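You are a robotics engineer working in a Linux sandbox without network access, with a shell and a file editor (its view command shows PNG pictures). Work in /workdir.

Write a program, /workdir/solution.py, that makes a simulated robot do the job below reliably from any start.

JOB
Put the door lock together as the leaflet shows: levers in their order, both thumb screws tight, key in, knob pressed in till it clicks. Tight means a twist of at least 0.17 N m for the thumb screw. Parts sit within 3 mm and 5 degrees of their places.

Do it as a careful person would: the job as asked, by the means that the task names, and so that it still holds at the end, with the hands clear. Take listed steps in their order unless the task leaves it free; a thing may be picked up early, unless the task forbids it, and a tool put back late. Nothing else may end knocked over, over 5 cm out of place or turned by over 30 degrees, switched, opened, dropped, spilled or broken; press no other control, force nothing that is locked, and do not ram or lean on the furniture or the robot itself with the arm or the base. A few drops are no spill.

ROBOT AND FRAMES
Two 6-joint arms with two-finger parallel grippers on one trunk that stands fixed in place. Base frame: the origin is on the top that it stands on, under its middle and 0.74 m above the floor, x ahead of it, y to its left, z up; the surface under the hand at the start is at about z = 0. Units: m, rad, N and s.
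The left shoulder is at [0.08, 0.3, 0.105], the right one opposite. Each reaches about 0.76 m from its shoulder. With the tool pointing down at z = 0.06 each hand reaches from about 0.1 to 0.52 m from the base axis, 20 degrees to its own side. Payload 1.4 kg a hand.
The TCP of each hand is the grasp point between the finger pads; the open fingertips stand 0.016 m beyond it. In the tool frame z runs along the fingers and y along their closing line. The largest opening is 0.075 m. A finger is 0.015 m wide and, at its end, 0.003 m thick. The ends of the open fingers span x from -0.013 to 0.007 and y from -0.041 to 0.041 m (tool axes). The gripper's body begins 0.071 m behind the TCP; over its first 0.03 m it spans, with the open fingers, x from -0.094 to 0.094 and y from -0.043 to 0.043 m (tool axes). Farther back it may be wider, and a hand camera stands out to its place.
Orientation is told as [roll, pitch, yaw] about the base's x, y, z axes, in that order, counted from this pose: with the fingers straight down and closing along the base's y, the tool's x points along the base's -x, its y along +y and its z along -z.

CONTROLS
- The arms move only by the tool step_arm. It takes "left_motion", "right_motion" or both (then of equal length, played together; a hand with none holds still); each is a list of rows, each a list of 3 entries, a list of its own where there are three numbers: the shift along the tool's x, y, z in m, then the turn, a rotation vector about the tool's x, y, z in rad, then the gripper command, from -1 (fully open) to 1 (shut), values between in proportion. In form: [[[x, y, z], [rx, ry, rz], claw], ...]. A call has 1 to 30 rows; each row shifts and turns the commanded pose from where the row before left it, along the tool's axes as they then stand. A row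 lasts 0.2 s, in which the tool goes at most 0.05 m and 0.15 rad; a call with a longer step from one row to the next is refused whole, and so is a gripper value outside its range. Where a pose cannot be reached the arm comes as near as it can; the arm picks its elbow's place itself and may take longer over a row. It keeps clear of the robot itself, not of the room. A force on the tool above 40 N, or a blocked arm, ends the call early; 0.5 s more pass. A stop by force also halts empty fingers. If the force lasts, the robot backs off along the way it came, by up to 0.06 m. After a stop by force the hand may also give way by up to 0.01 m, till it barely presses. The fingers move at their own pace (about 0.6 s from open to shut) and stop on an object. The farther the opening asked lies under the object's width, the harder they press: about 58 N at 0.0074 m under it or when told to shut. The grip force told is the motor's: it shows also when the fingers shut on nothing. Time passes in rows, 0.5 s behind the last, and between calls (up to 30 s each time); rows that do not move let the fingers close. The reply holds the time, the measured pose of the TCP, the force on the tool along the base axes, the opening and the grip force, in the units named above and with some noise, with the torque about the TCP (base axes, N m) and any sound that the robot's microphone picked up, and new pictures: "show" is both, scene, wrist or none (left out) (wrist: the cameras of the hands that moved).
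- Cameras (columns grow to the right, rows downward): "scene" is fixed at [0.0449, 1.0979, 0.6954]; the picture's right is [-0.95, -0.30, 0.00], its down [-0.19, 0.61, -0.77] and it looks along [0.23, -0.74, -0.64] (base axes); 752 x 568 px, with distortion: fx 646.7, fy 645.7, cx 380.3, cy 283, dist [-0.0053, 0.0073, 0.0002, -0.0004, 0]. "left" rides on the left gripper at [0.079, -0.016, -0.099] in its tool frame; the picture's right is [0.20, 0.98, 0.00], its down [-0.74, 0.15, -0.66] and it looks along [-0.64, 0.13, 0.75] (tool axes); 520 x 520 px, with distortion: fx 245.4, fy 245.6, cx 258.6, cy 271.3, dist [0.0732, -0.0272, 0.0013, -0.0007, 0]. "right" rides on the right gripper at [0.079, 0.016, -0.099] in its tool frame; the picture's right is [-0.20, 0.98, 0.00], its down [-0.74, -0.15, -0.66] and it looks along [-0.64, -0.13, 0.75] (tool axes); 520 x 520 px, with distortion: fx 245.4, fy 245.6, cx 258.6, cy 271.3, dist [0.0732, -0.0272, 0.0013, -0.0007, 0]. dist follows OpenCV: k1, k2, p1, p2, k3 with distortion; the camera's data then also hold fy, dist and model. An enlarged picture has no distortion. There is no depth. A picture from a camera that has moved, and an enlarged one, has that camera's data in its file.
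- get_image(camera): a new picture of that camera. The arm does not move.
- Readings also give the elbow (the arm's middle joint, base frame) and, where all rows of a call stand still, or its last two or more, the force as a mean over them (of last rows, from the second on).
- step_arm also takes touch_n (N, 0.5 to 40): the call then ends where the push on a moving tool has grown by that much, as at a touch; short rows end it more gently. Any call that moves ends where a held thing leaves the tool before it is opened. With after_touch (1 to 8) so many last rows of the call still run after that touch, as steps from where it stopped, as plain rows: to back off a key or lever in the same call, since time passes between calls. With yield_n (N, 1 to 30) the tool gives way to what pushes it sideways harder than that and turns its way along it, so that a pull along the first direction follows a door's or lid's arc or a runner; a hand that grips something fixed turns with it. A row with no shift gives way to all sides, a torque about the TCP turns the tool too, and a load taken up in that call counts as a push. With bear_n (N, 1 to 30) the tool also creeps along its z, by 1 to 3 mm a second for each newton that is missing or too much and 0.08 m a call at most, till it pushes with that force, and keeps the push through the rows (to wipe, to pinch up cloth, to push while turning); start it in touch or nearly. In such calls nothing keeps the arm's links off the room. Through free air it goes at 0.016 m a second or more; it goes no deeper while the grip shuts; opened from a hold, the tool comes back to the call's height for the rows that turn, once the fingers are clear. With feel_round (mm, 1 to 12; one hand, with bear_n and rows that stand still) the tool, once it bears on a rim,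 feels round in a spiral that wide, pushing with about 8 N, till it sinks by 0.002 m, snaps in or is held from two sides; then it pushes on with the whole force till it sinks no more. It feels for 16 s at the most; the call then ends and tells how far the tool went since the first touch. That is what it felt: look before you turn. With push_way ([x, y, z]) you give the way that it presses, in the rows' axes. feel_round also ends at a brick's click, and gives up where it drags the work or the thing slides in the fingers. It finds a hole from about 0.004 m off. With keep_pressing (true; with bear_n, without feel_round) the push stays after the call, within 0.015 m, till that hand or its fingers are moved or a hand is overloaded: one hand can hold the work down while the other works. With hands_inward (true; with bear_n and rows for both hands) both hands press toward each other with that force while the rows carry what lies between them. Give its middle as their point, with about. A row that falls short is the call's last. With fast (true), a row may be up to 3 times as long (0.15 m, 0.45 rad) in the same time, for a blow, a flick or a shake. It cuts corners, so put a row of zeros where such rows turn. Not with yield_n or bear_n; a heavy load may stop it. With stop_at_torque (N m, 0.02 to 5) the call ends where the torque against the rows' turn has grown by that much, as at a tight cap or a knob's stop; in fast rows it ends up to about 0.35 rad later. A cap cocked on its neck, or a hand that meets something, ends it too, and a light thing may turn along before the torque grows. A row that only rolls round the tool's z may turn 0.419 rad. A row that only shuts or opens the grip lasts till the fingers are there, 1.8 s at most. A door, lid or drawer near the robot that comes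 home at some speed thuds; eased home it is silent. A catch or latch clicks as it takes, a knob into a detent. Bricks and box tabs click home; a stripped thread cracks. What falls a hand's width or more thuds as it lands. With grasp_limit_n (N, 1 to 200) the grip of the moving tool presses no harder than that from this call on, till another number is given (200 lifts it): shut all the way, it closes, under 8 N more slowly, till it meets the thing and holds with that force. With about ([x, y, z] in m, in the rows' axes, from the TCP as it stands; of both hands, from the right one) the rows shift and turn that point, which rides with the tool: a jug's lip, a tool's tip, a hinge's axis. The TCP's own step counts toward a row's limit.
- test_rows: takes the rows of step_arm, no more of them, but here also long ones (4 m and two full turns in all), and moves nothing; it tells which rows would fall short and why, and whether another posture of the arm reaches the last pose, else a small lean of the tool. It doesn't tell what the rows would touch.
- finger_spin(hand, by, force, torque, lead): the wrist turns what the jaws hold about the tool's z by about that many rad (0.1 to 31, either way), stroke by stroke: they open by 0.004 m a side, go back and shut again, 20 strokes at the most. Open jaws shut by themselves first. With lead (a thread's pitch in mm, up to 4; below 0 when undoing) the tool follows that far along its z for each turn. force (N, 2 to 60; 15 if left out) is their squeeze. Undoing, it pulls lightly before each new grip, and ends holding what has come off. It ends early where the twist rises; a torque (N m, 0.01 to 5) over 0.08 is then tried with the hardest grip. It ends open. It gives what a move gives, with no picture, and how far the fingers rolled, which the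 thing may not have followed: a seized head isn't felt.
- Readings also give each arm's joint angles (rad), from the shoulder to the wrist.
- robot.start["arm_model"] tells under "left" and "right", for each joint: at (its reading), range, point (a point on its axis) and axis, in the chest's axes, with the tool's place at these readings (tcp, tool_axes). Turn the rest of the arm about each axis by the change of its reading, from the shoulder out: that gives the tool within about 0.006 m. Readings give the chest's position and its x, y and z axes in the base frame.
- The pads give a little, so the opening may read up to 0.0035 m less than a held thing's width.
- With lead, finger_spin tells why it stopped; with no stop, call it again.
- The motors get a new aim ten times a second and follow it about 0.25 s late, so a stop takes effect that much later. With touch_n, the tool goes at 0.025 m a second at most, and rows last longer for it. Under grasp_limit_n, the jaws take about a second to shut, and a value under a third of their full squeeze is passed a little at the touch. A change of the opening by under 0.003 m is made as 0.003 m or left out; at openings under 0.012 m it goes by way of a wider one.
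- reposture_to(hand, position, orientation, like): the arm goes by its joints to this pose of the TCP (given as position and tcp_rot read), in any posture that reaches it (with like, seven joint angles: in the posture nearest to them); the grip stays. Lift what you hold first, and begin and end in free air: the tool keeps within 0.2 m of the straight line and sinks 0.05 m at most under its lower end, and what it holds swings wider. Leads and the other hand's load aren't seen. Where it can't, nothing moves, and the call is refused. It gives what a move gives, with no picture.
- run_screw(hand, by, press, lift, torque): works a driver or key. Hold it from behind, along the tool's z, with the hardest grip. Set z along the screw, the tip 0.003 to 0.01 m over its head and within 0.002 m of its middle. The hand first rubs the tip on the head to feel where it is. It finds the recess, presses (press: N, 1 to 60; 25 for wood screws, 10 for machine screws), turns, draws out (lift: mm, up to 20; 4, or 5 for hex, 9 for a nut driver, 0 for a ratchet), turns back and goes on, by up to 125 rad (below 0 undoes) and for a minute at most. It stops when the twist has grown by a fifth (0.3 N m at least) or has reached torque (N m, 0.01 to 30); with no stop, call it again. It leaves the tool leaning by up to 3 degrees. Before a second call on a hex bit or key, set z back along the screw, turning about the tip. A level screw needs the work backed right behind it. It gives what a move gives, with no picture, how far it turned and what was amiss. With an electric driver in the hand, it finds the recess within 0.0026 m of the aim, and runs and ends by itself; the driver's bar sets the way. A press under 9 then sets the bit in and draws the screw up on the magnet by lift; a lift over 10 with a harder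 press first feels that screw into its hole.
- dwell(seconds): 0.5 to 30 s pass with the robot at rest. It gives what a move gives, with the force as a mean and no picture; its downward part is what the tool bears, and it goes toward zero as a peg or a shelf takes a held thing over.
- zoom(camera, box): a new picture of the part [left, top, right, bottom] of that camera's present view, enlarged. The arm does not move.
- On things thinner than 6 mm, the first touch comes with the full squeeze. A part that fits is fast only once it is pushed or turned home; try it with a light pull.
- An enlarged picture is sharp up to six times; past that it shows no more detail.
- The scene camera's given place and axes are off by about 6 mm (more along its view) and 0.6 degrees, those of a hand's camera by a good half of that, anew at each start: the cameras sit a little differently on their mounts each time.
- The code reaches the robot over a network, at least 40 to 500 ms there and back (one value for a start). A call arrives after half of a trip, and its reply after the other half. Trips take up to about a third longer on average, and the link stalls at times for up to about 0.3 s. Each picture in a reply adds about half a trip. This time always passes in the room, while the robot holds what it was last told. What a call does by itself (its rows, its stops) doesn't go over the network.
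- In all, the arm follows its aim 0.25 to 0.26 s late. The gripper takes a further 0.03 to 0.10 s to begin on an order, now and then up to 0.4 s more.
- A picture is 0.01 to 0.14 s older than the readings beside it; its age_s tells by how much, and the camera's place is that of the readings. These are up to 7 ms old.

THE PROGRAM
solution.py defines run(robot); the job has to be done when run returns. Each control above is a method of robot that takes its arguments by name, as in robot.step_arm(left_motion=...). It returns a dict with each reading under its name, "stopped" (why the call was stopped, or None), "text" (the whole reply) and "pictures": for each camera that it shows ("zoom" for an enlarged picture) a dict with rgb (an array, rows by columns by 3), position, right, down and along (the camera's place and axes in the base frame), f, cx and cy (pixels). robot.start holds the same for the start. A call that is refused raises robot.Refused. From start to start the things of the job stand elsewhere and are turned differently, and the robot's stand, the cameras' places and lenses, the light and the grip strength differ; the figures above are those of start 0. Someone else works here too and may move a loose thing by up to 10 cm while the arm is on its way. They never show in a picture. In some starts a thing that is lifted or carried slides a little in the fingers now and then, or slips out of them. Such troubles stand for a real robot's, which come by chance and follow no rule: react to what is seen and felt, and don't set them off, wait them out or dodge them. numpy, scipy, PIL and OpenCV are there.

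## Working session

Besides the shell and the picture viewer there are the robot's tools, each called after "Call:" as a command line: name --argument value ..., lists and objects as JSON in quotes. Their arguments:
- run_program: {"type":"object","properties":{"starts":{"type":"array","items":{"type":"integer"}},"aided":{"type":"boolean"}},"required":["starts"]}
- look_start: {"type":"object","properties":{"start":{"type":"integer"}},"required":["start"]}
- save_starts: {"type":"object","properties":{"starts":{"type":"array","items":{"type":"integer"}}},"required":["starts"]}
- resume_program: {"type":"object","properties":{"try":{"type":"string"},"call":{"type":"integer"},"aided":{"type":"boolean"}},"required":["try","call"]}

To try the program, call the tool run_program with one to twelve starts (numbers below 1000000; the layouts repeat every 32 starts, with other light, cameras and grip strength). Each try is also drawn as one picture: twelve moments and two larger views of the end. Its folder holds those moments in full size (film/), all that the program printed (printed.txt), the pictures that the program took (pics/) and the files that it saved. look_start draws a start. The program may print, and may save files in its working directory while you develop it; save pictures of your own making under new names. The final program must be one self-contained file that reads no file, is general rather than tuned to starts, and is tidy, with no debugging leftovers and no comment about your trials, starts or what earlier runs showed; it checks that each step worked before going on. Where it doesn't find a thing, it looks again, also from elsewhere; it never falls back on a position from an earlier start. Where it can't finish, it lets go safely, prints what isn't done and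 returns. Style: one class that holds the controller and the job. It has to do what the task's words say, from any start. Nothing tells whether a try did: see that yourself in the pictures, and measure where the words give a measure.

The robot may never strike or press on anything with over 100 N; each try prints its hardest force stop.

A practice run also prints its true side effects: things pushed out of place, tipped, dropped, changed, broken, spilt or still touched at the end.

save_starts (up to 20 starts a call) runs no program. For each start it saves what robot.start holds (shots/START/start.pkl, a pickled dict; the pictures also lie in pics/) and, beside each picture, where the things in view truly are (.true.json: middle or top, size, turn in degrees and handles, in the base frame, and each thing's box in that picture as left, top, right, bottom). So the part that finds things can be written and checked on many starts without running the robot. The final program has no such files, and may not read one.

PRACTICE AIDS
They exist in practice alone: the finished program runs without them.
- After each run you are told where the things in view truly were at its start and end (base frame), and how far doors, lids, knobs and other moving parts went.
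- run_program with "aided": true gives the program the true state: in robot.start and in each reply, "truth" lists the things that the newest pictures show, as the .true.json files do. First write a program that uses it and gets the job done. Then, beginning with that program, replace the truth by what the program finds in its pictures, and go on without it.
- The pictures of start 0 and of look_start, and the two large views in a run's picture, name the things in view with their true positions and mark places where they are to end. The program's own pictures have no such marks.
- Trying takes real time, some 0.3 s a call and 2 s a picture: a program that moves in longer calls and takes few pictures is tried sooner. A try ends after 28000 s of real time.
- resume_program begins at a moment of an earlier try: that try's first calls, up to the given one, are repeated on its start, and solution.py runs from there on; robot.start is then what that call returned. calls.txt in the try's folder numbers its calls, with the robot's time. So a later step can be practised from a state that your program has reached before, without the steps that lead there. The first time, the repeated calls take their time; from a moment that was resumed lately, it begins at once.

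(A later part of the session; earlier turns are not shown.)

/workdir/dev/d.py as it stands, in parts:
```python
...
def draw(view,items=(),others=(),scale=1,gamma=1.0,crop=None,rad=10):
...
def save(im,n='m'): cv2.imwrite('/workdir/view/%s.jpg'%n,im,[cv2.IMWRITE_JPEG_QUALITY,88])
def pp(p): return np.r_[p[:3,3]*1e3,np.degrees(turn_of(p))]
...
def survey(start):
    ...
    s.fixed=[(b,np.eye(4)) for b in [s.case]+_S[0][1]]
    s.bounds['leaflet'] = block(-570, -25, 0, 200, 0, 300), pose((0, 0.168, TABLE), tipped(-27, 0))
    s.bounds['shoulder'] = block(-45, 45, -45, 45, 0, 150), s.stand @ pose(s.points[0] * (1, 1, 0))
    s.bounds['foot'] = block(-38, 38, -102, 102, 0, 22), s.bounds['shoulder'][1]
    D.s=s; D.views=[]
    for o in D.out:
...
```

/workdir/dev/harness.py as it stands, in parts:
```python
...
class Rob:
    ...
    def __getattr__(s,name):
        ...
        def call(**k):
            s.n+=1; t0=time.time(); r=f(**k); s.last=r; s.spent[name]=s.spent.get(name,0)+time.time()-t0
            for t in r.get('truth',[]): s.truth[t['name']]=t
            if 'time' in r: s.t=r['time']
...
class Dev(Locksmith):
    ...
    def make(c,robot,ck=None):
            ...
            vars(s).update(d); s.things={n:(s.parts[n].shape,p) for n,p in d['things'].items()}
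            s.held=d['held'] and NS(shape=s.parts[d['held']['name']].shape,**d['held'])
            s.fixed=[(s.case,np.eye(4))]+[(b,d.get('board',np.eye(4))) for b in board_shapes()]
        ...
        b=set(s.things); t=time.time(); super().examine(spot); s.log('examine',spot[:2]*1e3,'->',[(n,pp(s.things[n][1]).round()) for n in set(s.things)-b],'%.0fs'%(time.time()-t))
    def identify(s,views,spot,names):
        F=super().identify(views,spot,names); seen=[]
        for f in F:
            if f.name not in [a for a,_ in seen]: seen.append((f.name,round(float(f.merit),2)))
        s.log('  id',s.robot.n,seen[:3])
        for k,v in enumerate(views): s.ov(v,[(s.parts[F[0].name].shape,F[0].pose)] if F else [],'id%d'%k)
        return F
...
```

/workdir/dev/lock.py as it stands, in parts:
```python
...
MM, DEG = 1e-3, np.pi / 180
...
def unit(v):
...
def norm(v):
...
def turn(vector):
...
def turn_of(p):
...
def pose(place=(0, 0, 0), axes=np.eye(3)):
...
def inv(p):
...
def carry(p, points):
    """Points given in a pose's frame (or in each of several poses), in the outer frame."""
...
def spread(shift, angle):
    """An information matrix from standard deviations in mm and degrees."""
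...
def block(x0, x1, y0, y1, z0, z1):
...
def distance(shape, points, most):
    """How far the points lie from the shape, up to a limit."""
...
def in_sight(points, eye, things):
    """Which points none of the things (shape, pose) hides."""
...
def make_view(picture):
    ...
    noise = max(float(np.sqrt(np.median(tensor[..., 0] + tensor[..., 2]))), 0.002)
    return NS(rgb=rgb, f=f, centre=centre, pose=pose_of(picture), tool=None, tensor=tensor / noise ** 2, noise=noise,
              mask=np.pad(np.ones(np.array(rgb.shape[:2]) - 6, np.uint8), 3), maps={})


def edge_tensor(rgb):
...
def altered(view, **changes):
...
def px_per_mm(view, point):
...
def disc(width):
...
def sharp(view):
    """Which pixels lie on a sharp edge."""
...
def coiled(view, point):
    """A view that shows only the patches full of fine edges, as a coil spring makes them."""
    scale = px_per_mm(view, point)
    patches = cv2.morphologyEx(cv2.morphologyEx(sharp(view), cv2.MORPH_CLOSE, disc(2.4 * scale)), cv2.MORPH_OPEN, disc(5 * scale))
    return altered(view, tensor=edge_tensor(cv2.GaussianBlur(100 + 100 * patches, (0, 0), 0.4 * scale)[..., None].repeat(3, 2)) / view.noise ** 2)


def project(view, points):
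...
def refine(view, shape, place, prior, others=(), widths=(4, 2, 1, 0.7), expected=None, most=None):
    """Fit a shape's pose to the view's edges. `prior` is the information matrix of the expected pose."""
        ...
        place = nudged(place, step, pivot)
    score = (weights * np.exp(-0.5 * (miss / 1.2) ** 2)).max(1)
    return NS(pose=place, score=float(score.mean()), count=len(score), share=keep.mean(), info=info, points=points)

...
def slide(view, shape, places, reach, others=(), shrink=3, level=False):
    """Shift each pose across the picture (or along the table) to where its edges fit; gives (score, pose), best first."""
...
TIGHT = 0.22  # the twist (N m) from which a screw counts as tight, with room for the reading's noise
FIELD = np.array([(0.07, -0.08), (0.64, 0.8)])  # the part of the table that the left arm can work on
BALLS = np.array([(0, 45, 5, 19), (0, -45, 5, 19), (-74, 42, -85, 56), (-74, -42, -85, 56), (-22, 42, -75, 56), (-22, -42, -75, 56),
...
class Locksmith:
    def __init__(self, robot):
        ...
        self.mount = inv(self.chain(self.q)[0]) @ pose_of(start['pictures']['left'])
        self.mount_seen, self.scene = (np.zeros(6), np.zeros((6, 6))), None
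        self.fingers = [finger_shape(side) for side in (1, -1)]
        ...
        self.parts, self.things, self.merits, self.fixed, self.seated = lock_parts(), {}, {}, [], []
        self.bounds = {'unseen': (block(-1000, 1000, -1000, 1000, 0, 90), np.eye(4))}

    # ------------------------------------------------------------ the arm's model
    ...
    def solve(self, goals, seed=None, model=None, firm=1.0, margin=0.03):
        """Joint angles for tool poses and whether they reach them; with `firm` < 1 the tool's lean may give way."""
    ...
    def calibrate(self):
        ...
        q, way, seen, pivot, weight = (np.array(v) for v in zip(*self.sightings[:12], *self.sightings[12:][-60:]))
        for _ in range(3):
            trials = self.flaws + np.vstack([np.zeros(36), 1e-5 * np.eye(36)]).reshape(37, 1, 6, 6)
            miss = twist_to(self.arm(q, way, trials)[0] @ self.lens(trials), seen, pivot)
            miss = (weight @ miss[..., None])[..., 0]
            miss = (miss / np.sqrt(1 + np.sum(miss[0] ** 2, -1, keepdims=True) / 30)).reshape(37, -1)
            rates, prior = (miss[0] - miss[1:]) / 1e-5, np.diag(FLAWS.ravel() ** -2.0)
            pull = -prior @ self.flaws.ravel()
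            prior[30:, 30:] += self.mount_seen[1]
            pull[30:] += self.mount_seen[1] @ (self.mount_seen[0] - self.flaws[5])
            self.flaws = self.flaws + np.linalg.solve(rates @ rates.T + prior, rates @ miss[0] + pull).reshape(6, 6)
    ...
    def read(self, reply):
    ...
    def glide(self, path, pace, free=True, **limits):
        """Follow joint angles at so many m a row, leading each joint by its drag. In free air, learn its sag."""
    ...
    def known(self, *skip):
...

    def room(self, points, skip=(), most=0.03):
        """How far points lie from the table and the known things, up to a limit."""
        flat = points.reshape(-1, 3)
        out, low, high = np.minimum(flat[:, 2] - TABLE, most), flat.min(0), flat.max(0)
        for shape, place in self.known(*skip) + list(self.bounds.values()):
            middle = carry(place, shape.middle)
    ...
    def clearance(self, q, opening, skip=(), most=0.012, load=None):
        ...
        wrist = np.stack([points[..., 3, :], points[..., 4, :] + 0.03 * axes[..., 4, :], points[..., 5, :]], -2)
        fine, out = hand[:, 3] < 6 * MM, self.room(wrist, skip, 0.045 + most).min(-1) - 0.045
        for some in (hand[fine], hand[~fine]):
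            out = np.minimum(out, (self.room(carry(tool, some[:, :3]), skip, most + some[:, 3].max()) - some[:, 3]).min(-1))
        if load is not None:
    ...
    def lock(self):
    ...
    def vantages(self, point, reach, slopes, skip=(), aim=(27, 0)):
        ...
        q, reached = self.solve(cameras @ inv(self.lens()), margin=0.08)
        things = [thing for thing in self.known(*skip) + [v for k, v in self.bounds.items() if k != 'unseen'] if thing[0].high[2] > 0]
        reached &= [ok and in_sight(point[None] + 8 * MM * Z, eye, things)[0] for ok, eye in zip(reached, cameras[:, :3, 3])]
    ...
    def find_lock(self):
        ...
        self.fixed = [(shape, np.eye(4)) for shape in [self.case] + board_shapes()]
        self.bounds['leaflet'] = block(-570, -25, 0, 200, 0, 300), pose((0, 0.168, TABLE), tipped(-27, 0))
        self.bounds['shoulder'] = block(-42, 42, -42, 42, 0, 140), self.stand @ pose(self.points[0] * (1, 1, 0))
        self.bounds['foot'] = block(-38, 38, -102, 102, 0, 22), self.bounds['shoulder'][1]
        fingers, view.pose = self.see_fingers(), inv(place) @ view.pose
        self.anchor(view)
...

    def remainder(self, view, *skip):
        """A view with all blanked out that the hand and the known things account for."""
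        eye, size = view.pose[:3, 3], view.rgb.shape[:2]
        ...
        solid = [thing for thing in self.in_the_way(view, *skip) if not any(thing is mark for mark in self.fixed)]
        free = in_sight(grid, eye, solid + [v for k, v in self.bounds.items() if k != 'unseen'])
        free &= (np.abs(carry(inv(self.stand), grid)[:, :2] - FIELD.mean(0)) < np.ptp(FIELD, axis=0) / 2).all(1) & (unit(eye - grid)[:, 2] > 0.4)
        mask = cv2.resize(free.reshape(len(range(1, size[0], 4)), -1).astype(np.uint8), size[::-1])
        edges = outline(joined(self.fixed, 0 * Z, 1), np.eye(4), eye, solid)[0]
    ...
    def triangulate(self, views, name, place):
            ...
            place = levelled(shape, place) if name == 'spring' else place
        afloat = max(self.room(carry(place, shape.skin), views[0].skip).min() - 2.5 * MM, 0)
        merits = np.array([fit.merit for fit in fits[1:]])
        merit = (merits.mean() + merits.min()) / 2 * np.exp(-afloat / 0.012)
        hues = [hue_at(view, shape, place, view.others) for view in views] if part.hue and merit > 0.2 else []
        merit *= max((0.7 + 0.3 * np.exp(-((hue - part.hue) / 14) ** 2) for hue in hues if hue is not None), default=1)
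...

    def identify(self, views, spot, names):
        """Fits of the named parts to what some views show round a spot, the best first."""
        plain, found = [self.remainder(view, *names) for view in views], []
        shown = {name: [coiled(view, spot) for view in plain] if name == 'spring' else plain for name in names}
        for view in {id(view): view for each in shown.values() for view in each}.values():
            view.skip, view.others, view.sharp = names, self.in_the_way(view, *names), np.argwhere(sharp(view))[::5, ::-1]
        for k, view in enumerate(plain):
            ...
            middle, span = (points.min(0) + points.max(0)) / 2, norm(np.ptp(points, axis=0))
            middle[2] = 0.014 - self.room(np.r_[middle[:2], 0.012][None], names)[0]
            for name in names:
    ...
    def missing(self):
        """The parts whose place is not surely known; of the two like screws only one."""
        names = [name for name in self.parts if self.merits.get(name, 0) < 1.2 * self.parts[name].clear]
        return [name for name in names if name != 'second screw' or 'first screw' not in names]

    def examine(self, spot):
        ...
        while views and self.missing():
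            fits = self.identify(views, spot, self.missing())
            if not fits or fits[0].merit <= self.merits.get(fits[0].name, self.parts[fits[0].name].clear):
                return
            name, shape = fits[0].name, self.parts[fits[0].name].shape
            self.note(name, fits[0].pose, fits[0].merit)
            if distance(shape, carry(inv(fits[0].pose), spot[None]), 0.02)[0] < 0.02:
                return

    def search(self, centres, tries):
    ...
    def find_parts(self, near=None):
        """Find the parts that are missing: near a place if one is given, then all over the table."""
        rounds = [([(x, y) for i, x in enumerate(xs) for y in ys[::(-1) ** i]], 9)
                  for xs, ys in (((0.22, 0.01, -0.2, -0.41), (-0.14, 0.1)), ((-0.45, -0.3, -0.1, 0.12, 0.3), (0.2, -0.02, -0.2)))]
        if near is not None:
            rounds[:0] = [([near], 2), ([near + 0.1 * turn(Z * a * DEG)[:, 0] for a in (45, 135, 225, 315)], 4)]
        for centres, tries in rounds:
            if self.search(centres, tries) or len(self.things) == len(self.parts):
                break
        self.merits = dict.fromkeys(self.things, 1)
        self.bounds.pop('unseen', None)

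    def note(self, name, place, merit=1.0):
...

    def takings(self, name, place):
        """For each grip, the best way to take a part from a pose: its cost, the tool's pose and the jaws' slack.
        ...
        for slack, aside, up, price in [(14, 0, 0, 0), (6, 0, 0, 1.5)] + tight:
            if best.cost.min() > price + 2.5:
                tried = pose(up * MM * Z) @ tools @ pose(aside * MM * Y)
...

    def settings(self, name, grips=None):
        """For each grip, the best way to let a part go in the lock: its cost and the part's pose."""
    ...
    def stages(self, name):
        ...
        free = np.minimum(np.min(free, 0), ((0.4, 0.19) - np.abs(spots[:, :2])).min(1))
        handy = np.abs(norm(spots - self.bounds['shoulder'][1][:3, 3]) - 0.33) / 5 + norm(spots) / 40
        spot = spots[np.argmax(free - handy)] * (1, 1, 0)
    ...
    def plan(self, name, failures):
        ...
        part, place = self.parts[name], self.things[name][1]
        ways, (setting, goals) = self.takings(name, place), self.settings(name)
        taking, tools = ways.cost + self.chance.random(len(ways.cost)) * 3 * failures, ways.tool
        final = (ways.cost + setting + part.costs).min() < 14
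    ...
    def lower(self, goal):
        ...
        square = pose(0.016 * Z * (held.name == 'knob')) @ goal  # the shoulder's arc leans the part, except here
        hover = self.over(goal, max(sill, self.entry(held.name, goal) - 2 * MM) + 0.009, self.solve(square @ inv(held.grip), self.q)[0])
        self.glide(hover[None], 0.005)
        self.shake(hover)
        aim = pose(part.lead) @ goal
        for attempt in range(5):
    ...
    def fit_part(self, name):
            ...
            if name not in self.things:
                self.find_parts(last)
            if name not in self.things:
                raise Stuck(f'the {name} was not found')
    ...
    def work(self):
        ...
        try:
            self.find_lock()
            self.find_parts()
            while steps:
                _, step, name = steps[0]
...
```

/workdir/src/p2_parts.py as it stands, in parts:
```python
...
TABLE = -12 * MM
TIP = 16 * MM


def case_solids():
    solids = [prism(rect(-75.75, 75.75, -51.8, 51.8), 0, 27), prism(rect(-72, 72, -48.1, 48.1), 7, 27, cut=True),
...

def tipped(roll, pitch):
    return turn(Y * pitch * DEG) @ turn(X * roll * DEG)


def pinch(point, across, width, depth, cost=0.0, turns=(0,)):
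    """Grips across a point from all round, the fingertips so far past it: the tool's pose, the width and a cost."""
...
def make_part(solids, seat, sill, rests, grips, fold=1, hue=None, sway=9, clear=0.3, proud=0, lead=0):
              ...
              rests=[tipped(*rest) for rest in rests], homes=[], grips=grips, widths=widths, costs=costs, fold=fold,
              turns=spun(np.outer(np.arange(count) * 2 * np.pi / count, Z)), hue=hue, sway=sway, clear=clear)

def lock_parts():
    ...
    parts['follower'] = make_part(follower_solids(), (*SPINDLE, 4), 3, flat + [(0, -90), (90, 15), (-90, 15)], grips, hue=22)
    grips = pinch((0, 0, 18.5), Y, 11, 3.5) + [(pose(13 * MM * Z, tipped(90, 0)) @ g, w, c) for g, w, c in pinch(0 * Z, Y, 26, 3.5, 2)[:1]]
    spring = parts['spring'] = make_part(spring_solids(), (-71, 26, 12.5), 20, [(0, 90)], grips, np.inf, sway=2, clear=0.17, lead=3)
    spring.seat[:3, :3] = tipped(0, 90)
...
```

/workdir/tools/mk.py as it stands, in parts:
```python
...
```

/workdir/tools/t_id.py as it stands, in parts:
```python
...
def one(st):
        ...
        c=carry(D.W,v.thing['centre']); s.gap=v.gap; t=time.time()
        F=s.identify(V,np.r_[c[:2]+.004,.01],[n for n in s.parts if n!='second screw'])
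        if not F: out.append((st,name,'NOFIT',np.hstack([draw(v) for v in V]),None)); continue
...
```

View /workdir/view/m.jpg

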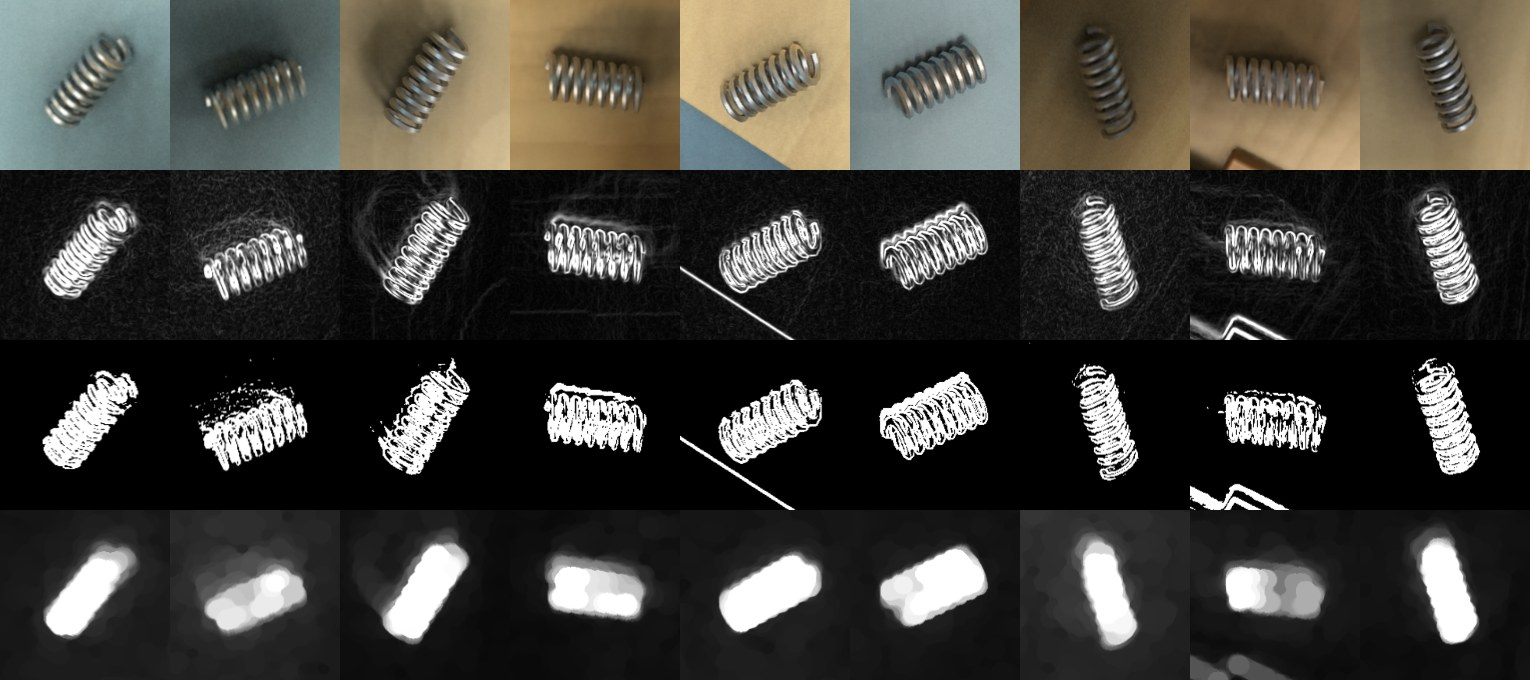

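```bash
cd /workdir && python - <<'EOF'
def sub(p,*pairs):
    s=open(p).read()
    for a,b in zip(pairs[::2],pairs[1::2]):
        assert s.count(a)==1,(p,a,s.count(a))
        s=s.replace(a,b)
    open(p,'w').write(s)
open('tools/sub.py','w').write('''def sub(p,*pairs):
    s=open('/workdir/'+p).read()
    for a,b in zip(pairs[::2],pairs[1::2]):
        assert s.count(a)==1,(p,a,s.count(a))
        s=s.replace(a,b)
    open('/workdir/'+p,'w').write(s)
''')
sub('src/p3_vision.py',
"tensor=tensor / noise ** 2, noise=noise,\n","tensor=tensor / noise ** 2, noise=noise, blur=1.2,\n",
"""    scale = px_per_mm(view, point)
    patches = cv2.morphologyEx(cv2.morphologyEx(sharp(view), cv2.MORPH_CLOSE, disc(2.4 * scale)), cv2.MORPH_OPEN, disc(5 * scale))
    return altered(view, tensor=edge_tensor(cv2.GaussianBlur(100 + 100 * patches, (0, 0), 0.4 * scale)[..., None].repeat(3, 2)) / view.noise ** 2)
""","""    scale, size = px_per_mm(view, point), np.sqrt(view.tensor[..., 0] + view.tensor[..., 2])
    size = cv2.morphologyEx(cv2.morphologyEx(size, cv2.MORPH_CLOSE, disc(2.6 * scale)), cv2.MORPH_OPEN, disc(5 * scale))
    patches = size > np.maximum(0.35 * cv2.dilate(size, disc(6 * scale)), max(0.04 / view.noise, 6))
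    shown = cv2.GaussianBlur(100 + 100 * patches.astype(np.float32), (0, 0), 0.6 * scale)
    return altered(view, tensor=edge_tensor(np.dstack([shown] * 3)) / 0.003 ** 2, noise=0.003, blur=max(0.35 * scale, 1.2))
""",
"(miss / 1.2) ** 2","(miss / view.blur) ** 2")
sub('src/p4_ctrl.py',
"FIELD = np.array([(0.07, -0.08), (0.64, 0.8)])  # the part of the table that the left arm can work on",
"FIELD = np.array([(0.07, -0.1), (0.65, 0.82)])  # the part of the table that is searched\nREACH = 0.59  # how far from its shoulder the left arm can pick a thing up",
"        self.bounds = {'unseen': (block(-1000, 1000, -1000, 1000, 0, 90), np.eye(4))}\n",
"        self.bounds, self.floor = [], 0.09  # the hand keeps high up till it is known what lies on the table\n",
'''    def room(self, points, skip=(), most=0.03):
        """How far points lie from the table and the known things, up to a limit."""
        flat = points.reshape(-1, 3)
        out, low, high = np.minimum(flat[:, 2] - TABLE, most), flat.min(0), flat.max(0)
        for shape, place in self.known(*skip) + list(self.bounds.values()):''',
'''    def room(self, points, skip=(), most=0.03, floor=TABLE):
        """How far points lie from the table and the known things, up to a limit."""
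        flat = points.reshape(-1, 3)
        out, low, high = np.minimum(flat[:, 2] - floor, most), flat.min(0), flat.max(0)
        for shape, place in self.known(*skip) + self.bounds:''',
"self.room(wrist, skip, 0.045 + most)","self.room(wrist, skip, 0.045 + most, self.floor)",
"most + some[:, 3].max()) - some","most + some[:, 3].max(), self.floor) - some")
sub('src/p5_see.py',
"self.known(*skip) + [v for k, v in self.bounds.items() if k != 'unseen'] if","self.known(*skip) + self.bounds if",
"""        self.bounds['leaflet'] = block(-570, -25, 0, 200, 0, 300), pose((0, 0.168, TABLE), tipped(-27, 0))
        self.bounds['shoulder'] = block(-42, 42, -42, 42, 0, 140), self.stand @ pose(self.points[0] * (1, 1, 0))
        self.bounds['foot'] = block(-38, 38, -102, 102, 0, 22), self.bounds['shoulder'][1]
""","""        self.foot = self.stand @ pose(self.points[0] * (1, 1, 0))
        self.bounds = [(block(-42, 42, -42, 42, 0, 140), self.foot), (block(-38, 38, -102, 102, 0, 22), self.foot),
                       (block(-570, -25, 0, 200, 0, 300), pose((0, 0.168, TABLE), tipped(-27, 0)))]  # shoulder, its plate, leaflet
""",
"""solid + [v for k, v in self.bounds.items() if k != 'unseen'])
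        free &= (np.abs(carry(inv(self.stand), grid)[:, :2] - FIELD.mean(0)) < np.ptp(FIELD, axis=0) / 2).all(1) & (unit(eye - grid)[:, 2] > 0.4)
""","""solid + self.bounds) & (unit(eye - grid)[:, 2] > 0.4) & (norm(grid - self.foot[:3, 3]) < REACH)
        free &= (np.abs(carry(inv(self.stand), grid)[:, :2] - FIELD.mean(0)) < np.ptp(FIELD, axis=0) / 2).all(1)
""",
"""        afloat = max(self.room(carry(place, shape.skin), views[0].skip).min() - 2.5 * MM, 0)
        merits = np.array([fit.merit for fit in fits[1:]])
        merit = (merits.mean() + merits.min()) / 2 * np.exp(-afloat / 0.012)
""","""        room = self.room(carry(place, shape.skin) + 3 * MM * Z, self.missing() + [name])
        afloat, sunk, merits = max(room.min() - 5.5 * MM, 0), np.mean(room <= 0), np.array([fit.merit for fit in fits[1:]])
        merit = (merits.mean() + merits.min()) / 2 * np.exp(-afloat / 0.012) * (1 - sunk)
""",
'''    def identify(self, views, spot, names):
        """Fits of the named parts to what some views show round a spot, the best first."""
        plain, found = [self.remainder(view, *names) for view in views], []
''','''    def identify(self, views, spot):
        """Fits of the loose parts to what some views show round a spot, the best first."""
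        screws = sorted((name for name in self.parts if 'screw' in name), key=lambda name: self.merits.get(name, 0))
        names = [name for name in self.parts if self.merits.get(name, 0) < 1 and name != screws[1]]
        plain, found = [self.remainder(view, *self.missing()) for view in views], []
''',
"view.skip, view.others, view.sharp = names, self.in_the_way(view, *names), np","view.others, view.sharp = self.in_the_way(view, *self.missing()), np",
"[None], names)[0]","[None], self.missing())[0]",
'''        """The parts whose place is not surely known; of the two like screws only one."""
        names = [name for name in self.parts if self.merits.get(name, 0) < 1.2 * self.parts[name].clear]
        return [name for name in names if name != 'second screw' or 'first screw' not in names]
''','''        """The parts whose place is not surely known."""
        return [name for name, part in self.parts.items() if self.merits.get(name, 0) < part.sure]
''',
'''            fits = self.identify(views, spot, self.missing())
            if not fits or fits[0].merit <= self.merits.get(fits[0].name, self.parts[fits[0].name].clear):
                return
            name, shape = fits[0].name, self.parts[fits[0].name].shape
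            self.note(name, fits[0].pose, fits[0].merit)
            if distance(shape, carry(inv(fits[0].pose), spot[None]), 0.02)[0] < 0.02:
                return
''','''            fits = self.identify(views, spot)
            if not fits or not self.believe(fits[0]):
                return
            if distance(self.parts[fits[0].name].shape, carry(inv(fits[0].pose), spot[None]), 0.02)[0] < 0.02:
                return

    def believe(self, fit):
        """Note a fit if it is better than what is known of that part and of that place. Tells whether it was."""
        part = self.parts[fit.name]
        middle = carry(fit.pose, part.shape.middle)
        rivals = [name for name, (shape, place) in self.things.items() if name == fit.name or norm(carry(place, shape.middle) - middle) < 0.008]
        if fit.merit <= max([part.clear] + [self.merits[name] for name in rivals]):
            return False
        for name in rivals:
            self.forget(name)
        self.note(fit.name, fit.pose, fit.merit)
        return True
''',
'''        rounds = [([(x, y) for i, x in enumerate(xs) for y in ys[::(-1) ** i]], 9)
                  for xs, ys in (((0.22, 0.01, -0.2, -0.41), (-0.14, 0.1)), ((-0.45, -0.3, -0.1, 0.12, 0.3), (0.2, -0.02, -0.2)))]
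        if near is not None:
            rounds[:0] = [([near], 2), ([near + 0.1 * turn(Z * a * DEG)[:, 0] for a in (45, 135, 225, 315)], 4)]
        for centres, tries in rounds:
            if self.search(centres, tries) or len(self.things) == len(self.parts):
                break
        self.merits = dict.fromkeys(self.things, 1)
        self.bounds.pop('unseen', None)
''','''        around = [] if near is None else [near + 0.1 * turn(Z * a * DEG)[:, 0] for a in (45, 135, 225, 315)]
        if not (around and (self.search([near], 2) or self.search(around, 4))):
            for xs, ys in (((0.22, 0.01, -0.2, -0.41), (-0.14, 0.1)), ((-0.45, -0.3, -0.1, 0.12, 0.3), (0.2, -0.02, -0.2))):
                self.search([(x, y) for i, x in enumerate(xs) for y in ys[::(-1) ** i]], 9)
                if len(self.things) == len(self.parts):
                    break
        self.merits, self.floor = {name: max(merit, self.parts[name].sure) for name, merit in self.merits.items()}, TABLE
''')
sub('src/p4_ctrl.py',"self.mount_seen, self.scene = (np.zeros(6), np.zeros((6, 6))), None","self.mount_seen, self.scene, self.foot = (np.zeros(6), np.zeros((6, 6))), None, None")
sub('src/p2_parts.py',"sway=sway, clear=clear)","sway=sway, clear=clear, sure=1.2 * clear)",
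"grips = pinch((0, 0, 18.5), Y, 11, 3.5) + [(pose(13 * MM * Z, tipped(90, 0)) @ g, w, c) for g, w, c in pinch(0 * Z, Y, 26, 3.5, 2)[:1]]",
"grips = pinch((0, 0, 18.5), Y, 11, 3.5) + pinch((0, 0, 18.5), Y, 11, 1.8, 1.5)\n    grips += [(pose(13 * MM * Z, tipped(0, -90) @ turn(Z * 90 * DEG)) @ g, w, c) for g, w, c in pinch(0 * Z, Y, 26, 3, 2)[:1]]",
"sway=2, clear=0.17, lead=3","sway=2, lead=3")
sub('src/p6_work.py',"self.bounds['shoulder'][1][:3, 3]","self.foot[:3, 3]",
"    def takings(self, name, place):","    def takings(self, name, place, onward):",
"if best.cost.min() > price + 2.5:","if (best.cost + onward).min() > price + 5:",
"        ways, (setting, goals) = self.takings(name, place), self.settings(name)\n","        setting, goals = self.settings(name)\n        ways = self.takings(name, place, setting)\n",
"    def settings(self, name, grips=None):","    def settings(self, name):",
"""        hover = self.over(goal, max(sill, self.entry(held.name, goal) - 2 * MM) + 0.009, self.solve(square @ inv(held.grip), self.q)[0])
        self.glide(hover[None], 0.005)
        self.shake(hover)
""","""        for _ in range(3):
            grip = held.grip
            hover = self.over(goal, max(sill, self.entry(held.name, goal) - 2 * MM) + 0.009, self.solve(square @ inv(grip), self.q)[0])
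            self.glide(hover[None], 0.005)
            self.shake(hover)
            self.watch()
            if norm(turn_of(held.grip @ inv(grip))) < 3 * DEG:
                break
""",
"""                self.find_parts(last)
""","""                part.sure = part.clear * max(1.2, 1 + 0.2 * failures)
                self.find_parts(last)
""")
sub('dev/harness.py',"""    def identify(s,views,spot,names):
        F=super().identify(views,spot,names); seen=[]
""","""    def identify(s,views,spot):
        os.makedirs('id',exist_ok=True); s.idn=getattr(s,'idn',0)+1
        pickle.dump(dict(views=[(v.rgb,v.f,v.centre,v.pose) for v in views],spot=spot,things={n:p for n,(_,p) in s.things.items()},merits=s.merits,seated=s.seated,gap=s.gap,flaws=s.flaws,stand=s.stand,board=s.fixed[1][1],truth=s.robot.truth),open('id/%04d_%d.pkl'%(s.robot.n,s.idn),'wb'))
        F=super().identify(views,spot); seen=[]
""","'id%d'%k)","'id%d_%d'%(s.idn,k))",
"for t in r.get('truth',[]): s.truth[t['name']]=t","for t in r.get('truth',[]): s.truth[t['name'],tuple(t['centre'])]=t",
"            s.held=d['held'] and","            if isinstance(s.bounds,dict): s.foot=s.bounds['shoulder'][1]; s.floor=TABLE; s.bounds=[v for k,v in s.bounds.items() if k!='unseen']\n            s.held=d['held'] and")
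sub('dev/d.py',"""    s.bounds['leaflet'] = block(-570, -25, 0, 200, 0, 300), pose((0, 0.168, TABLE), tipped(-27, 0))
    s.bounds['shoulder'] = block(-45, 45, -45, 45, 0, 150), s.stand @ pose(s.points[0] * (1, 1, 0))
    s.bounds['foot'] = block(-38, 38, -102, 102, 0, 22), s.bounds['shoulder'][1]
""","""    s.foot=s.stand @ pose(s.points[0] * (1, 1, 0))
    s.bounds = [(block(-42, 42, -42, 42, 0, 140), s.foot), (block(-38, 38, -102, 102, 0, 22), s.foot),(block(-570, -25, 0, 200, 0, 300), pose((0, 0.168, TABLE), tipped(-27, 0)))]
""")
sub('tools/t_id.py',",[n for n in s.parts if n!='second screw'])",")")
EOF
python tools/mk.py exp && python - <<'EOF'
import sys; sys.path.insert(0,'/workdir/dev')
from lock import *
P=lock_parts()['spring']; print(len(P.grips),(pose(axes=P.rests[0])@P.grips[-1]).round(3))
EOF
time python tools/t_id.py
```

```text
161 [[-0.    -1.     0.     0.013]
 [-1.     0.     0.     0.   ]
 [ 0.     0.    -1.     0.013]
 [ 0.     0.     0.     1.   ]]
(32, 'follower', 'BAD') ('follower', np.float64(0.29), 'first screw', np.float64(0.14), array([-3., -6.,  4.]), 0, -178)
(33, 'spring', 'BAD') ('first screw', np.float64(0.09), 'follower', np.float64(0.06), array([-1., -7.,  9.]), -7, 129)
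(42, 'spring', 'BAD') ('first screw', np.float64(0.04), 'follower', np.float64(0.04), array([-7., -2.,  2.]), -6, -22)
(42, 'key', 'BAD') ('blue lever', np.float64(0.32), 'key', np.float64(0.24), array([134.,  50., -27.]), -4, 0)
(45, 'key', 'BAD') ('copper lever', np.float64(0.28), 'key', np.float64(0.3), array([135.,  -5., -27.]), 176, 0)
(49, 'first screw', 'BAD') ('first screw', np.float64(0.07), 'dead bolt', np.float64(0.07), array([-6.,  3.,  6.]), 19, -108)
(49, 'key', 'BAD') ('first screw', np.float64(0.49), 'key', np.float64(0.29), array([-47.,   1., -26.]), -4, 18)
latch bolt 7 merit [0.45 0.55] next [0.19 0.27] err [2.4 1.7 2. ] tilt 1 hue  t 6
follower 6 merit [0.09 0.49] next [0.21 0.57] err [1.4 2.4 5.4] tilt 1 hue  t 6
spring 5 merit [0.28 0.29] next [0.24 0.37] err [1.8 1.9 0.5] tilt 0 hue  t 3
dead bolt 7 merit [0.45 0.57] next [0.27 0.64] err [1.8 2.9 2. ] tilt 2 hue  t 6
brass lever 7 merit [0.47 0.54] next [0.7  0.95] err [1.  0.9 1.3] tilt 1 hue [40, 38, 38, 36, 40, 34, 42] t 7
copper lever 7 merit [0.47 0.53] next [0.7  0.73] err [1.4 1.  1.4] tilt 1 hue [22, 24, 22, 22, 22, 22, 22] t 7
blue lever 7 merit [0.48 0.55] next [0.63 0.94] err [1.  1.5 0.9] tilt 1 hue [216, 212, 214, 214, 214, 216, 216] t 7
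cover 7 merit [0.53 0.6 ] next [0.31 0.35] err [0.4 2.1 1.6] tilt 1 hue  t 6
key 4 merit [0.27 0.34] next [0.21 0.73] err [2.2 1.8 1.1] tilt 3 hue  t 6
first screw 13 merit [0.35 0.42] next [0.   0.41] err [1.4 0.9 2.2] tilt 1 hue  t 4
knob 7 merit [0.38 0.44] next [0.27 0.57] err [4.  3.6 1.7] tilt 2 hue  t 6
real	4m36.012s
user	8m1.234s
sys	0m1.717s
```

```bash
cd /workdir && cat > tools/t_spring.py <<'EOF'
import sys; sys.path.insert(0,'/workdir/dev')
from d import *
ims=[]
for st in (32,33,42,62):
    D=survey(st); s=D.s; V=[v for v in D.views if v.tag=='close' and v.thing['name']=='coil spring'][:2]; c=carry(D.W,V[0].thing['centre']); s.gap=V[0].gap
    P=s.parts['spring']; pl=pose(c,turn(Z*(V[0].thing['yaw']+90)*DEG)@tipped(0,90))@pose(-13*MM*Z)
    W=[coiled(s.remainder(v),c) for v in V]
    for w in W: w.others=s.in_the_way(w); w.sharp=np.argwhere(sharp(w))[::5,::-1]
    f=s.triangulate(W,'spring',pl); print(st,round(f.merit,2),[(round(g.score,2),round(g.merit,2),g.count) for g in f.fits],(carry(f.pose,P.shape.middle)-c)*1e3, c*1e3)
    for v,w in zip(V,W):
        a=altered(v,rgb=np.dstack([np.clip(np.sqrt(w.tensor[...,0]+w.tensor[...,2])*8,0,255).astype(np.uint8)]*3))
        ims+=[cv2.resize(draw(x,[(P.shape,f.pose)],scale=2,rad=18,crop=50),(200,200)) for x in (v,a)]
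save(np.vstack([np.hstack(ims[:8]),np.hstack(ims[8:])]))
EOF
python tools/t_spring.py
```

```text
32 0.25 [(0.24, np.float64(0.22), 90), (0.36, np.float64(0.35), 86)] [-0.87  0.78 -0.5 ] [11. 95.  6.]
33 0.28 [(0.34, np.float64(0.33), 89), (0.29, np.float64(0.26), 81)] [-1.25 -0.4  -0.5 ] [-293.   -9.    6.]
42 0.0 [(0.54, np.float64(0.54), 89), (0.0, 0.0, 0)] [ -9.75   4.71 -16.51] [-21. 204.  -6.]
62 0.29 [(0.3, np.float64(0.29), 88), (0.31, np.float64(0.29), 90)] [-1.46 -0.02 -0.5 ] [-23. 119.   6.]
```

View /workdir/view/m.jpg

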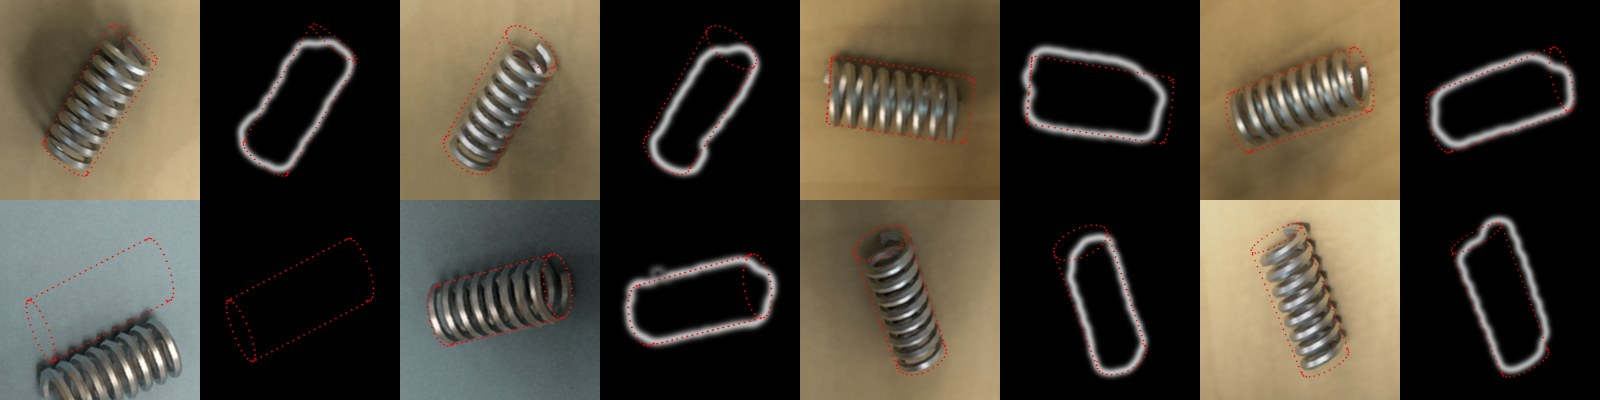

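```bash
cd /workdir && python - <<'EOF'
import re,numpy as np
name=None;D={}
for l in open('view/summ.txt'):
    if not l.startswith(' ') and not l[0].isdigit(): name=l.rsplit(' ',1)[0]
    elif l.startswith(' '):
        m=re.match(r'\s*(\d+) \[([^\]]*)\](.*)',l)
        if m: D.setdefault(int(m[1]),[]).append((name,np.array(list(map(float,m[2].split(',')))),m[3]))
for st,v in sorted(D.items()):
    c=[p for n,p,_ in v if n=='lock case'][0]; f=lambda p:(round((c[1]-p[1])*1e3),round((p[0]-c[0])*1e3))
    L=[(f(p)[0]+210,f(p)[1],r.split(']')[1].split()[:2]) for n,p,r in v if 'leaflet' in n]
    print(st,L,[(n.split()[-1],f(p)) for n,p,_ in v if f(p)[1]>125 and 'leaflet' not in n and 'cloth' not in n])
EOF
```

```text
0 [(-90, 270, ['-90.0', '0'])] []
1 [] [('bolt', (-242, 131)), ('screw', (-139, 131))]
2 [] [('follower', (53, 157))]
3 [(-80, 277, ['-92.0', '0'])] []
4 [(-84, 277, ['-89.0', '0'])] [('follower', (112, 191))]
5 [(-90, 270, ['-90.0', '0'])] []
6 [(-87, 276, ['-89.0', '0'])] []
7 [(-56, 280, ['-91.0', '0'])] [('spring', (-17, 175))]
8 [(-104, 278, ['-91.0', '0'])] []
9 [(-35, 278, ['-91.0', '0'])] []
10 [(-90, 270, ['-90.0', '0'])] [('spring', (-21, 204)), ('screw', (105, 192))]
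11 [] []
12 [(-90, 270, ['-90.0', '0'])] [('screw', (16, 135))]
13 [(-118, 282, ['-90.0', '0'])] []
14 [(-73, 281, ['-88.0', '0'])] [('screw', (0, 188))]
15 [(-43, 281, ['-88.0', '0'])] [('bolt', (-82, 146))]
16 [(-82, 284, ['-91.0', '0'])] [('bolt', (-232, 126))]
17 [(-90, 284, ['-91.0', '0'])] [('screw', (-56, 176))]
18 [(-117, 275, ['-89.0', '0'])] [('spring', (-58, 129))]
19 [(-53, 282, ['-89.0', '0'])] [('follower', (3, 144))]
20 [(-90, 270, ['-90.0', '0'])] [('spring', (-55, 179))]
21 [(-132, 273, ['-90.0', '0'])] []
22 [(-83, 284, ['-90.0', '0'])] [('screw', (-26, 153))]
23 [(-109, 279, ['-92.0', '0'])] []
24 [(-66, 274, ['-89.0', '0'])] []
25 [(-113, 281, ['-88.0', '0'])] [('follower', (-127, 138))]
26 [(-102, 279, ['-91.0', '0'])] []
27 [] [('screw', (15, 192))]
28 [(-69, 278, ['-89.0', '0'])] [('follower', (70, 184)), ('spring', (-152, 138))]
29 [(-89, 283, ['-90.0', '0'])] [('bolt', (15, 170))]
30 [(-85, 286, ['-90.0', '0'])] []
31 [(-104, 276, ['-89.0', '0'])] [('spring', (-140, 133)), ('screw', (82, 128))]
```

```bash
cd /workdir && python - <<'EOF'
import sys; sys.path.insert(0,'tools')
from sub import sub
sub('src/p5_see.py',
"""        self.bounds = [(block(-42, 42, -42, 42, 0, 140), self.foot), (block(-38, 38, -102, 102, 0, 22), self.foot),
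                       (block(-570, -25, 0, 200, 0, 300), pose((0, 0.168, TABLE), tipped(-27, 0)))]  # shoulder, its plate, leaflet
""","""        self.bounds = [(block(-42, 42, -42, 42, 0, 140), self.foot), (block(-38, 38, -102, 102, 0, 22), self.foot),
                       (block(-490, 55, -10, 200, 0, 300), LEAFLET)]  # the shoulder, its plate and wherever the leaflet may stand
""",
"""    def remainder(self, view, *skip):
""","""    def leaflet_in(self, view):
        \"\"\"Narrow down the room that is left to the leaflet, if the view shows it.\"\"\"
        sheet, others = block(-420, 0, 0, 0.3, 0, 297), self.hand_in(view) + self.fixed
        starts = [slide(view, sheet, [pose(x * X) @ LEAFLET], 0.025, others, level=True)[0][1] for x in (-0.04, 0, 0.04)]
        fit = max((refine(view, sheet, start, spread((9, 9, 0.5), (2, 0.3, 2)), others) for start in starts), key=lambda fit: fit.score)
        if fit.score > 0.5 and fit.count > 50:
            self.bounds[-1] = block(-440, 6, -4, 200, 0, 300), fit.pose
        return self.bounds[-1][1] is not LEAFLET

    def find_leaflet(self):
        views = []
        for _ in range(3):
            view = self.view_of(LEAFLET[:3, 3] * (1, 1, 0) - 0.02 * Y, 0.3, 0.2, 20, views)
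            if view:
                views.append(view)
                self.anchor(view, 4, 1)
                if self.leaflet_in(view):
                    return

    def remainder(self, view, *skip):
""")
sub('src/p2_parts.py',"def case_solids():","def tipped(roll, pitch):\n    return turn(Y * pitch * DEG) @ turn(X * roll * DEG)\n\n\ndef case_solids():",
"def tipped(roll, pitch):\n    return turn(Y * pitch * DEG) @ turn(X * roll * DEG)\n\n\ndef pinch","def pinch",
"TIP = 16 * MM\n","TIP = 16 * MM\nLEAFLET = pose((-0.08, 0.18, TABLE), turn(-27 * DEG * X))  # about where its near lower corner stands\n")
sub('src/p7_job.py',"            self.find_lock()\n","            self.find_lock()\n            self.find_leaflet()\n")
EOF
python tools/mk.py exp; cat > tools/t_leaf.py <<'EOF'
import sys; sys.path.insert(0,'/workdir/dev')
from d import *
import lock
ims=[]; sheet=block(-420, 0, 0, 0.3, 0, 297); R=lock.refine; F=[]
def rf(*a,**k): f=R(*a,**k); F.append(f); return f
lock.refine=rf
for st in (0,3,4,10,13,17,20,30,33,62):
    D=survey(st); s=D.s; s.gap=.075
    def off(v):
        px,d=project(v,LEAFLET[:3,3]); return norm(px-260)+1e3*(d<.1)+1e3*(v.f>500)+1e3*(not in_sight(LEAFLET[None,:3,3]+.02*Z,v.pose[:3,3],s.hand_in(v))[0])
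    for v in sorted(D.views,key=off)[:2]:
        if off(v)>200: continue
        s.bounds[-1]=(None,LEAFLET); F.clear(); r=s.leaflet_in(v); f=max(F,key=lambda f:f.score)
        print(st,r,[(round(g.score,2),g.count,int(g.pose[0,3]*1e3)) for g in F],pp(f.pose).round()); ims.append(draw(v,[(sheet,f.pose)],s.hand_in(v),rad=28))
save(mont(ims[:15],5,320))
EOF
python tools/t_leaf.py
```

```text
0 True [(0.72, 152, -85), (0.24, 344, -181), (0.39, 341, -104)] [-85. 147. -12. -27.   0.  -1.]
0 True [(0.13, 78, -74), (0.59, 175, -108), (0.0, 82, 3)] [-109.  185.  -12.  -27.    0.   -2.]
3 True [(0.62, 112, -72), (0.81, 323, -84), (0.0, 92, -7)] [-85. 176.  -9. -31.   1.  -2.]
3 True [(0.58, 247, -108), (0.81, 265, -82), (0.55, 275, -55)] [-83. 177. -11. -28.   0.  -2.]
4 True [(0.75, 137, -137), (0.77, 163, -84), (0.45, 181, -62)] [-84. 185.  -8. -31.  -0.   1.]
4 True [(0.71, 173, -130), (0.24, 185, -154), (0.39, 208, -100)] [-131.  192.  -12.  -27.   -0.    0.]
10 True [(0.15, 80, -68), (0.58, 155, -101), (0.08, 82, -6)] [-102.  176.  -12.  -27.    0.   -0.]
10 True [(0.67, 255, -100), (0.77, 261, -89), (0.33, 223, -20)] [-90. 175.  -9. -29.  -0.  -0.]
13 True [(0.8, 159, -119), (0.64, 169, -135), (0.0, 82, 3)] [-119.  186.   -8.  -31.    0.   -0.]
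13 True [(0.27, 151, -200), (0.71, 149, -173), (0.11, 230, -107)] [-174.  216.  -12.  -27.    0.   -1.]
17 True [(0.76, 255, -103), (0.78, 261, -93), (0.41, 269, -27)] [-94. 185.  -9. -29.   0.  -1.]
17 True [(0.74, 187, -93), (0.72, 181, -104), (0.0, 82, 2)] [-94. 184.  -8. -31.   0.  -1.]
20 True [(0.71, 259, -100), (0.79, 265, -89), (0.36, 235, -20)] [-90. 175.  -9. -29.  -0.  -0.]
20 True [(0.44, 76, -96), (0.53, 76, -88), (0.39, 48, -5)] [-88. 182. -12. -27.  -0.   0.]
30 True [(0.55, 239, -109), (0.7, 257, -83), (0.49, 289, -56)] [-84. 194. -10. -29.  -0.   0.]
33 True [(0.53, 243, -114), (0.69, 261, -89), (0.32, 241, -25)] [-89. 175.  -9. -29.  -0.  -0.]
33 True [(0.06, 76, -67), (0.58, 187, -106), (0.0, 80, 8)] [-107.  183.  -12.  -27.    0.   -1.]
62 True [(0.58, 237, -109), (0.86, 257, -82), (0.53, 279, -60)] [-83. 194. -10. -29.  -0.   0.]
62 True [(0.51, 233, -132), (0.54, 255, -85), (0.48, 254, -96)] [-85. 190. -10. -29.   1.  -2.]
```

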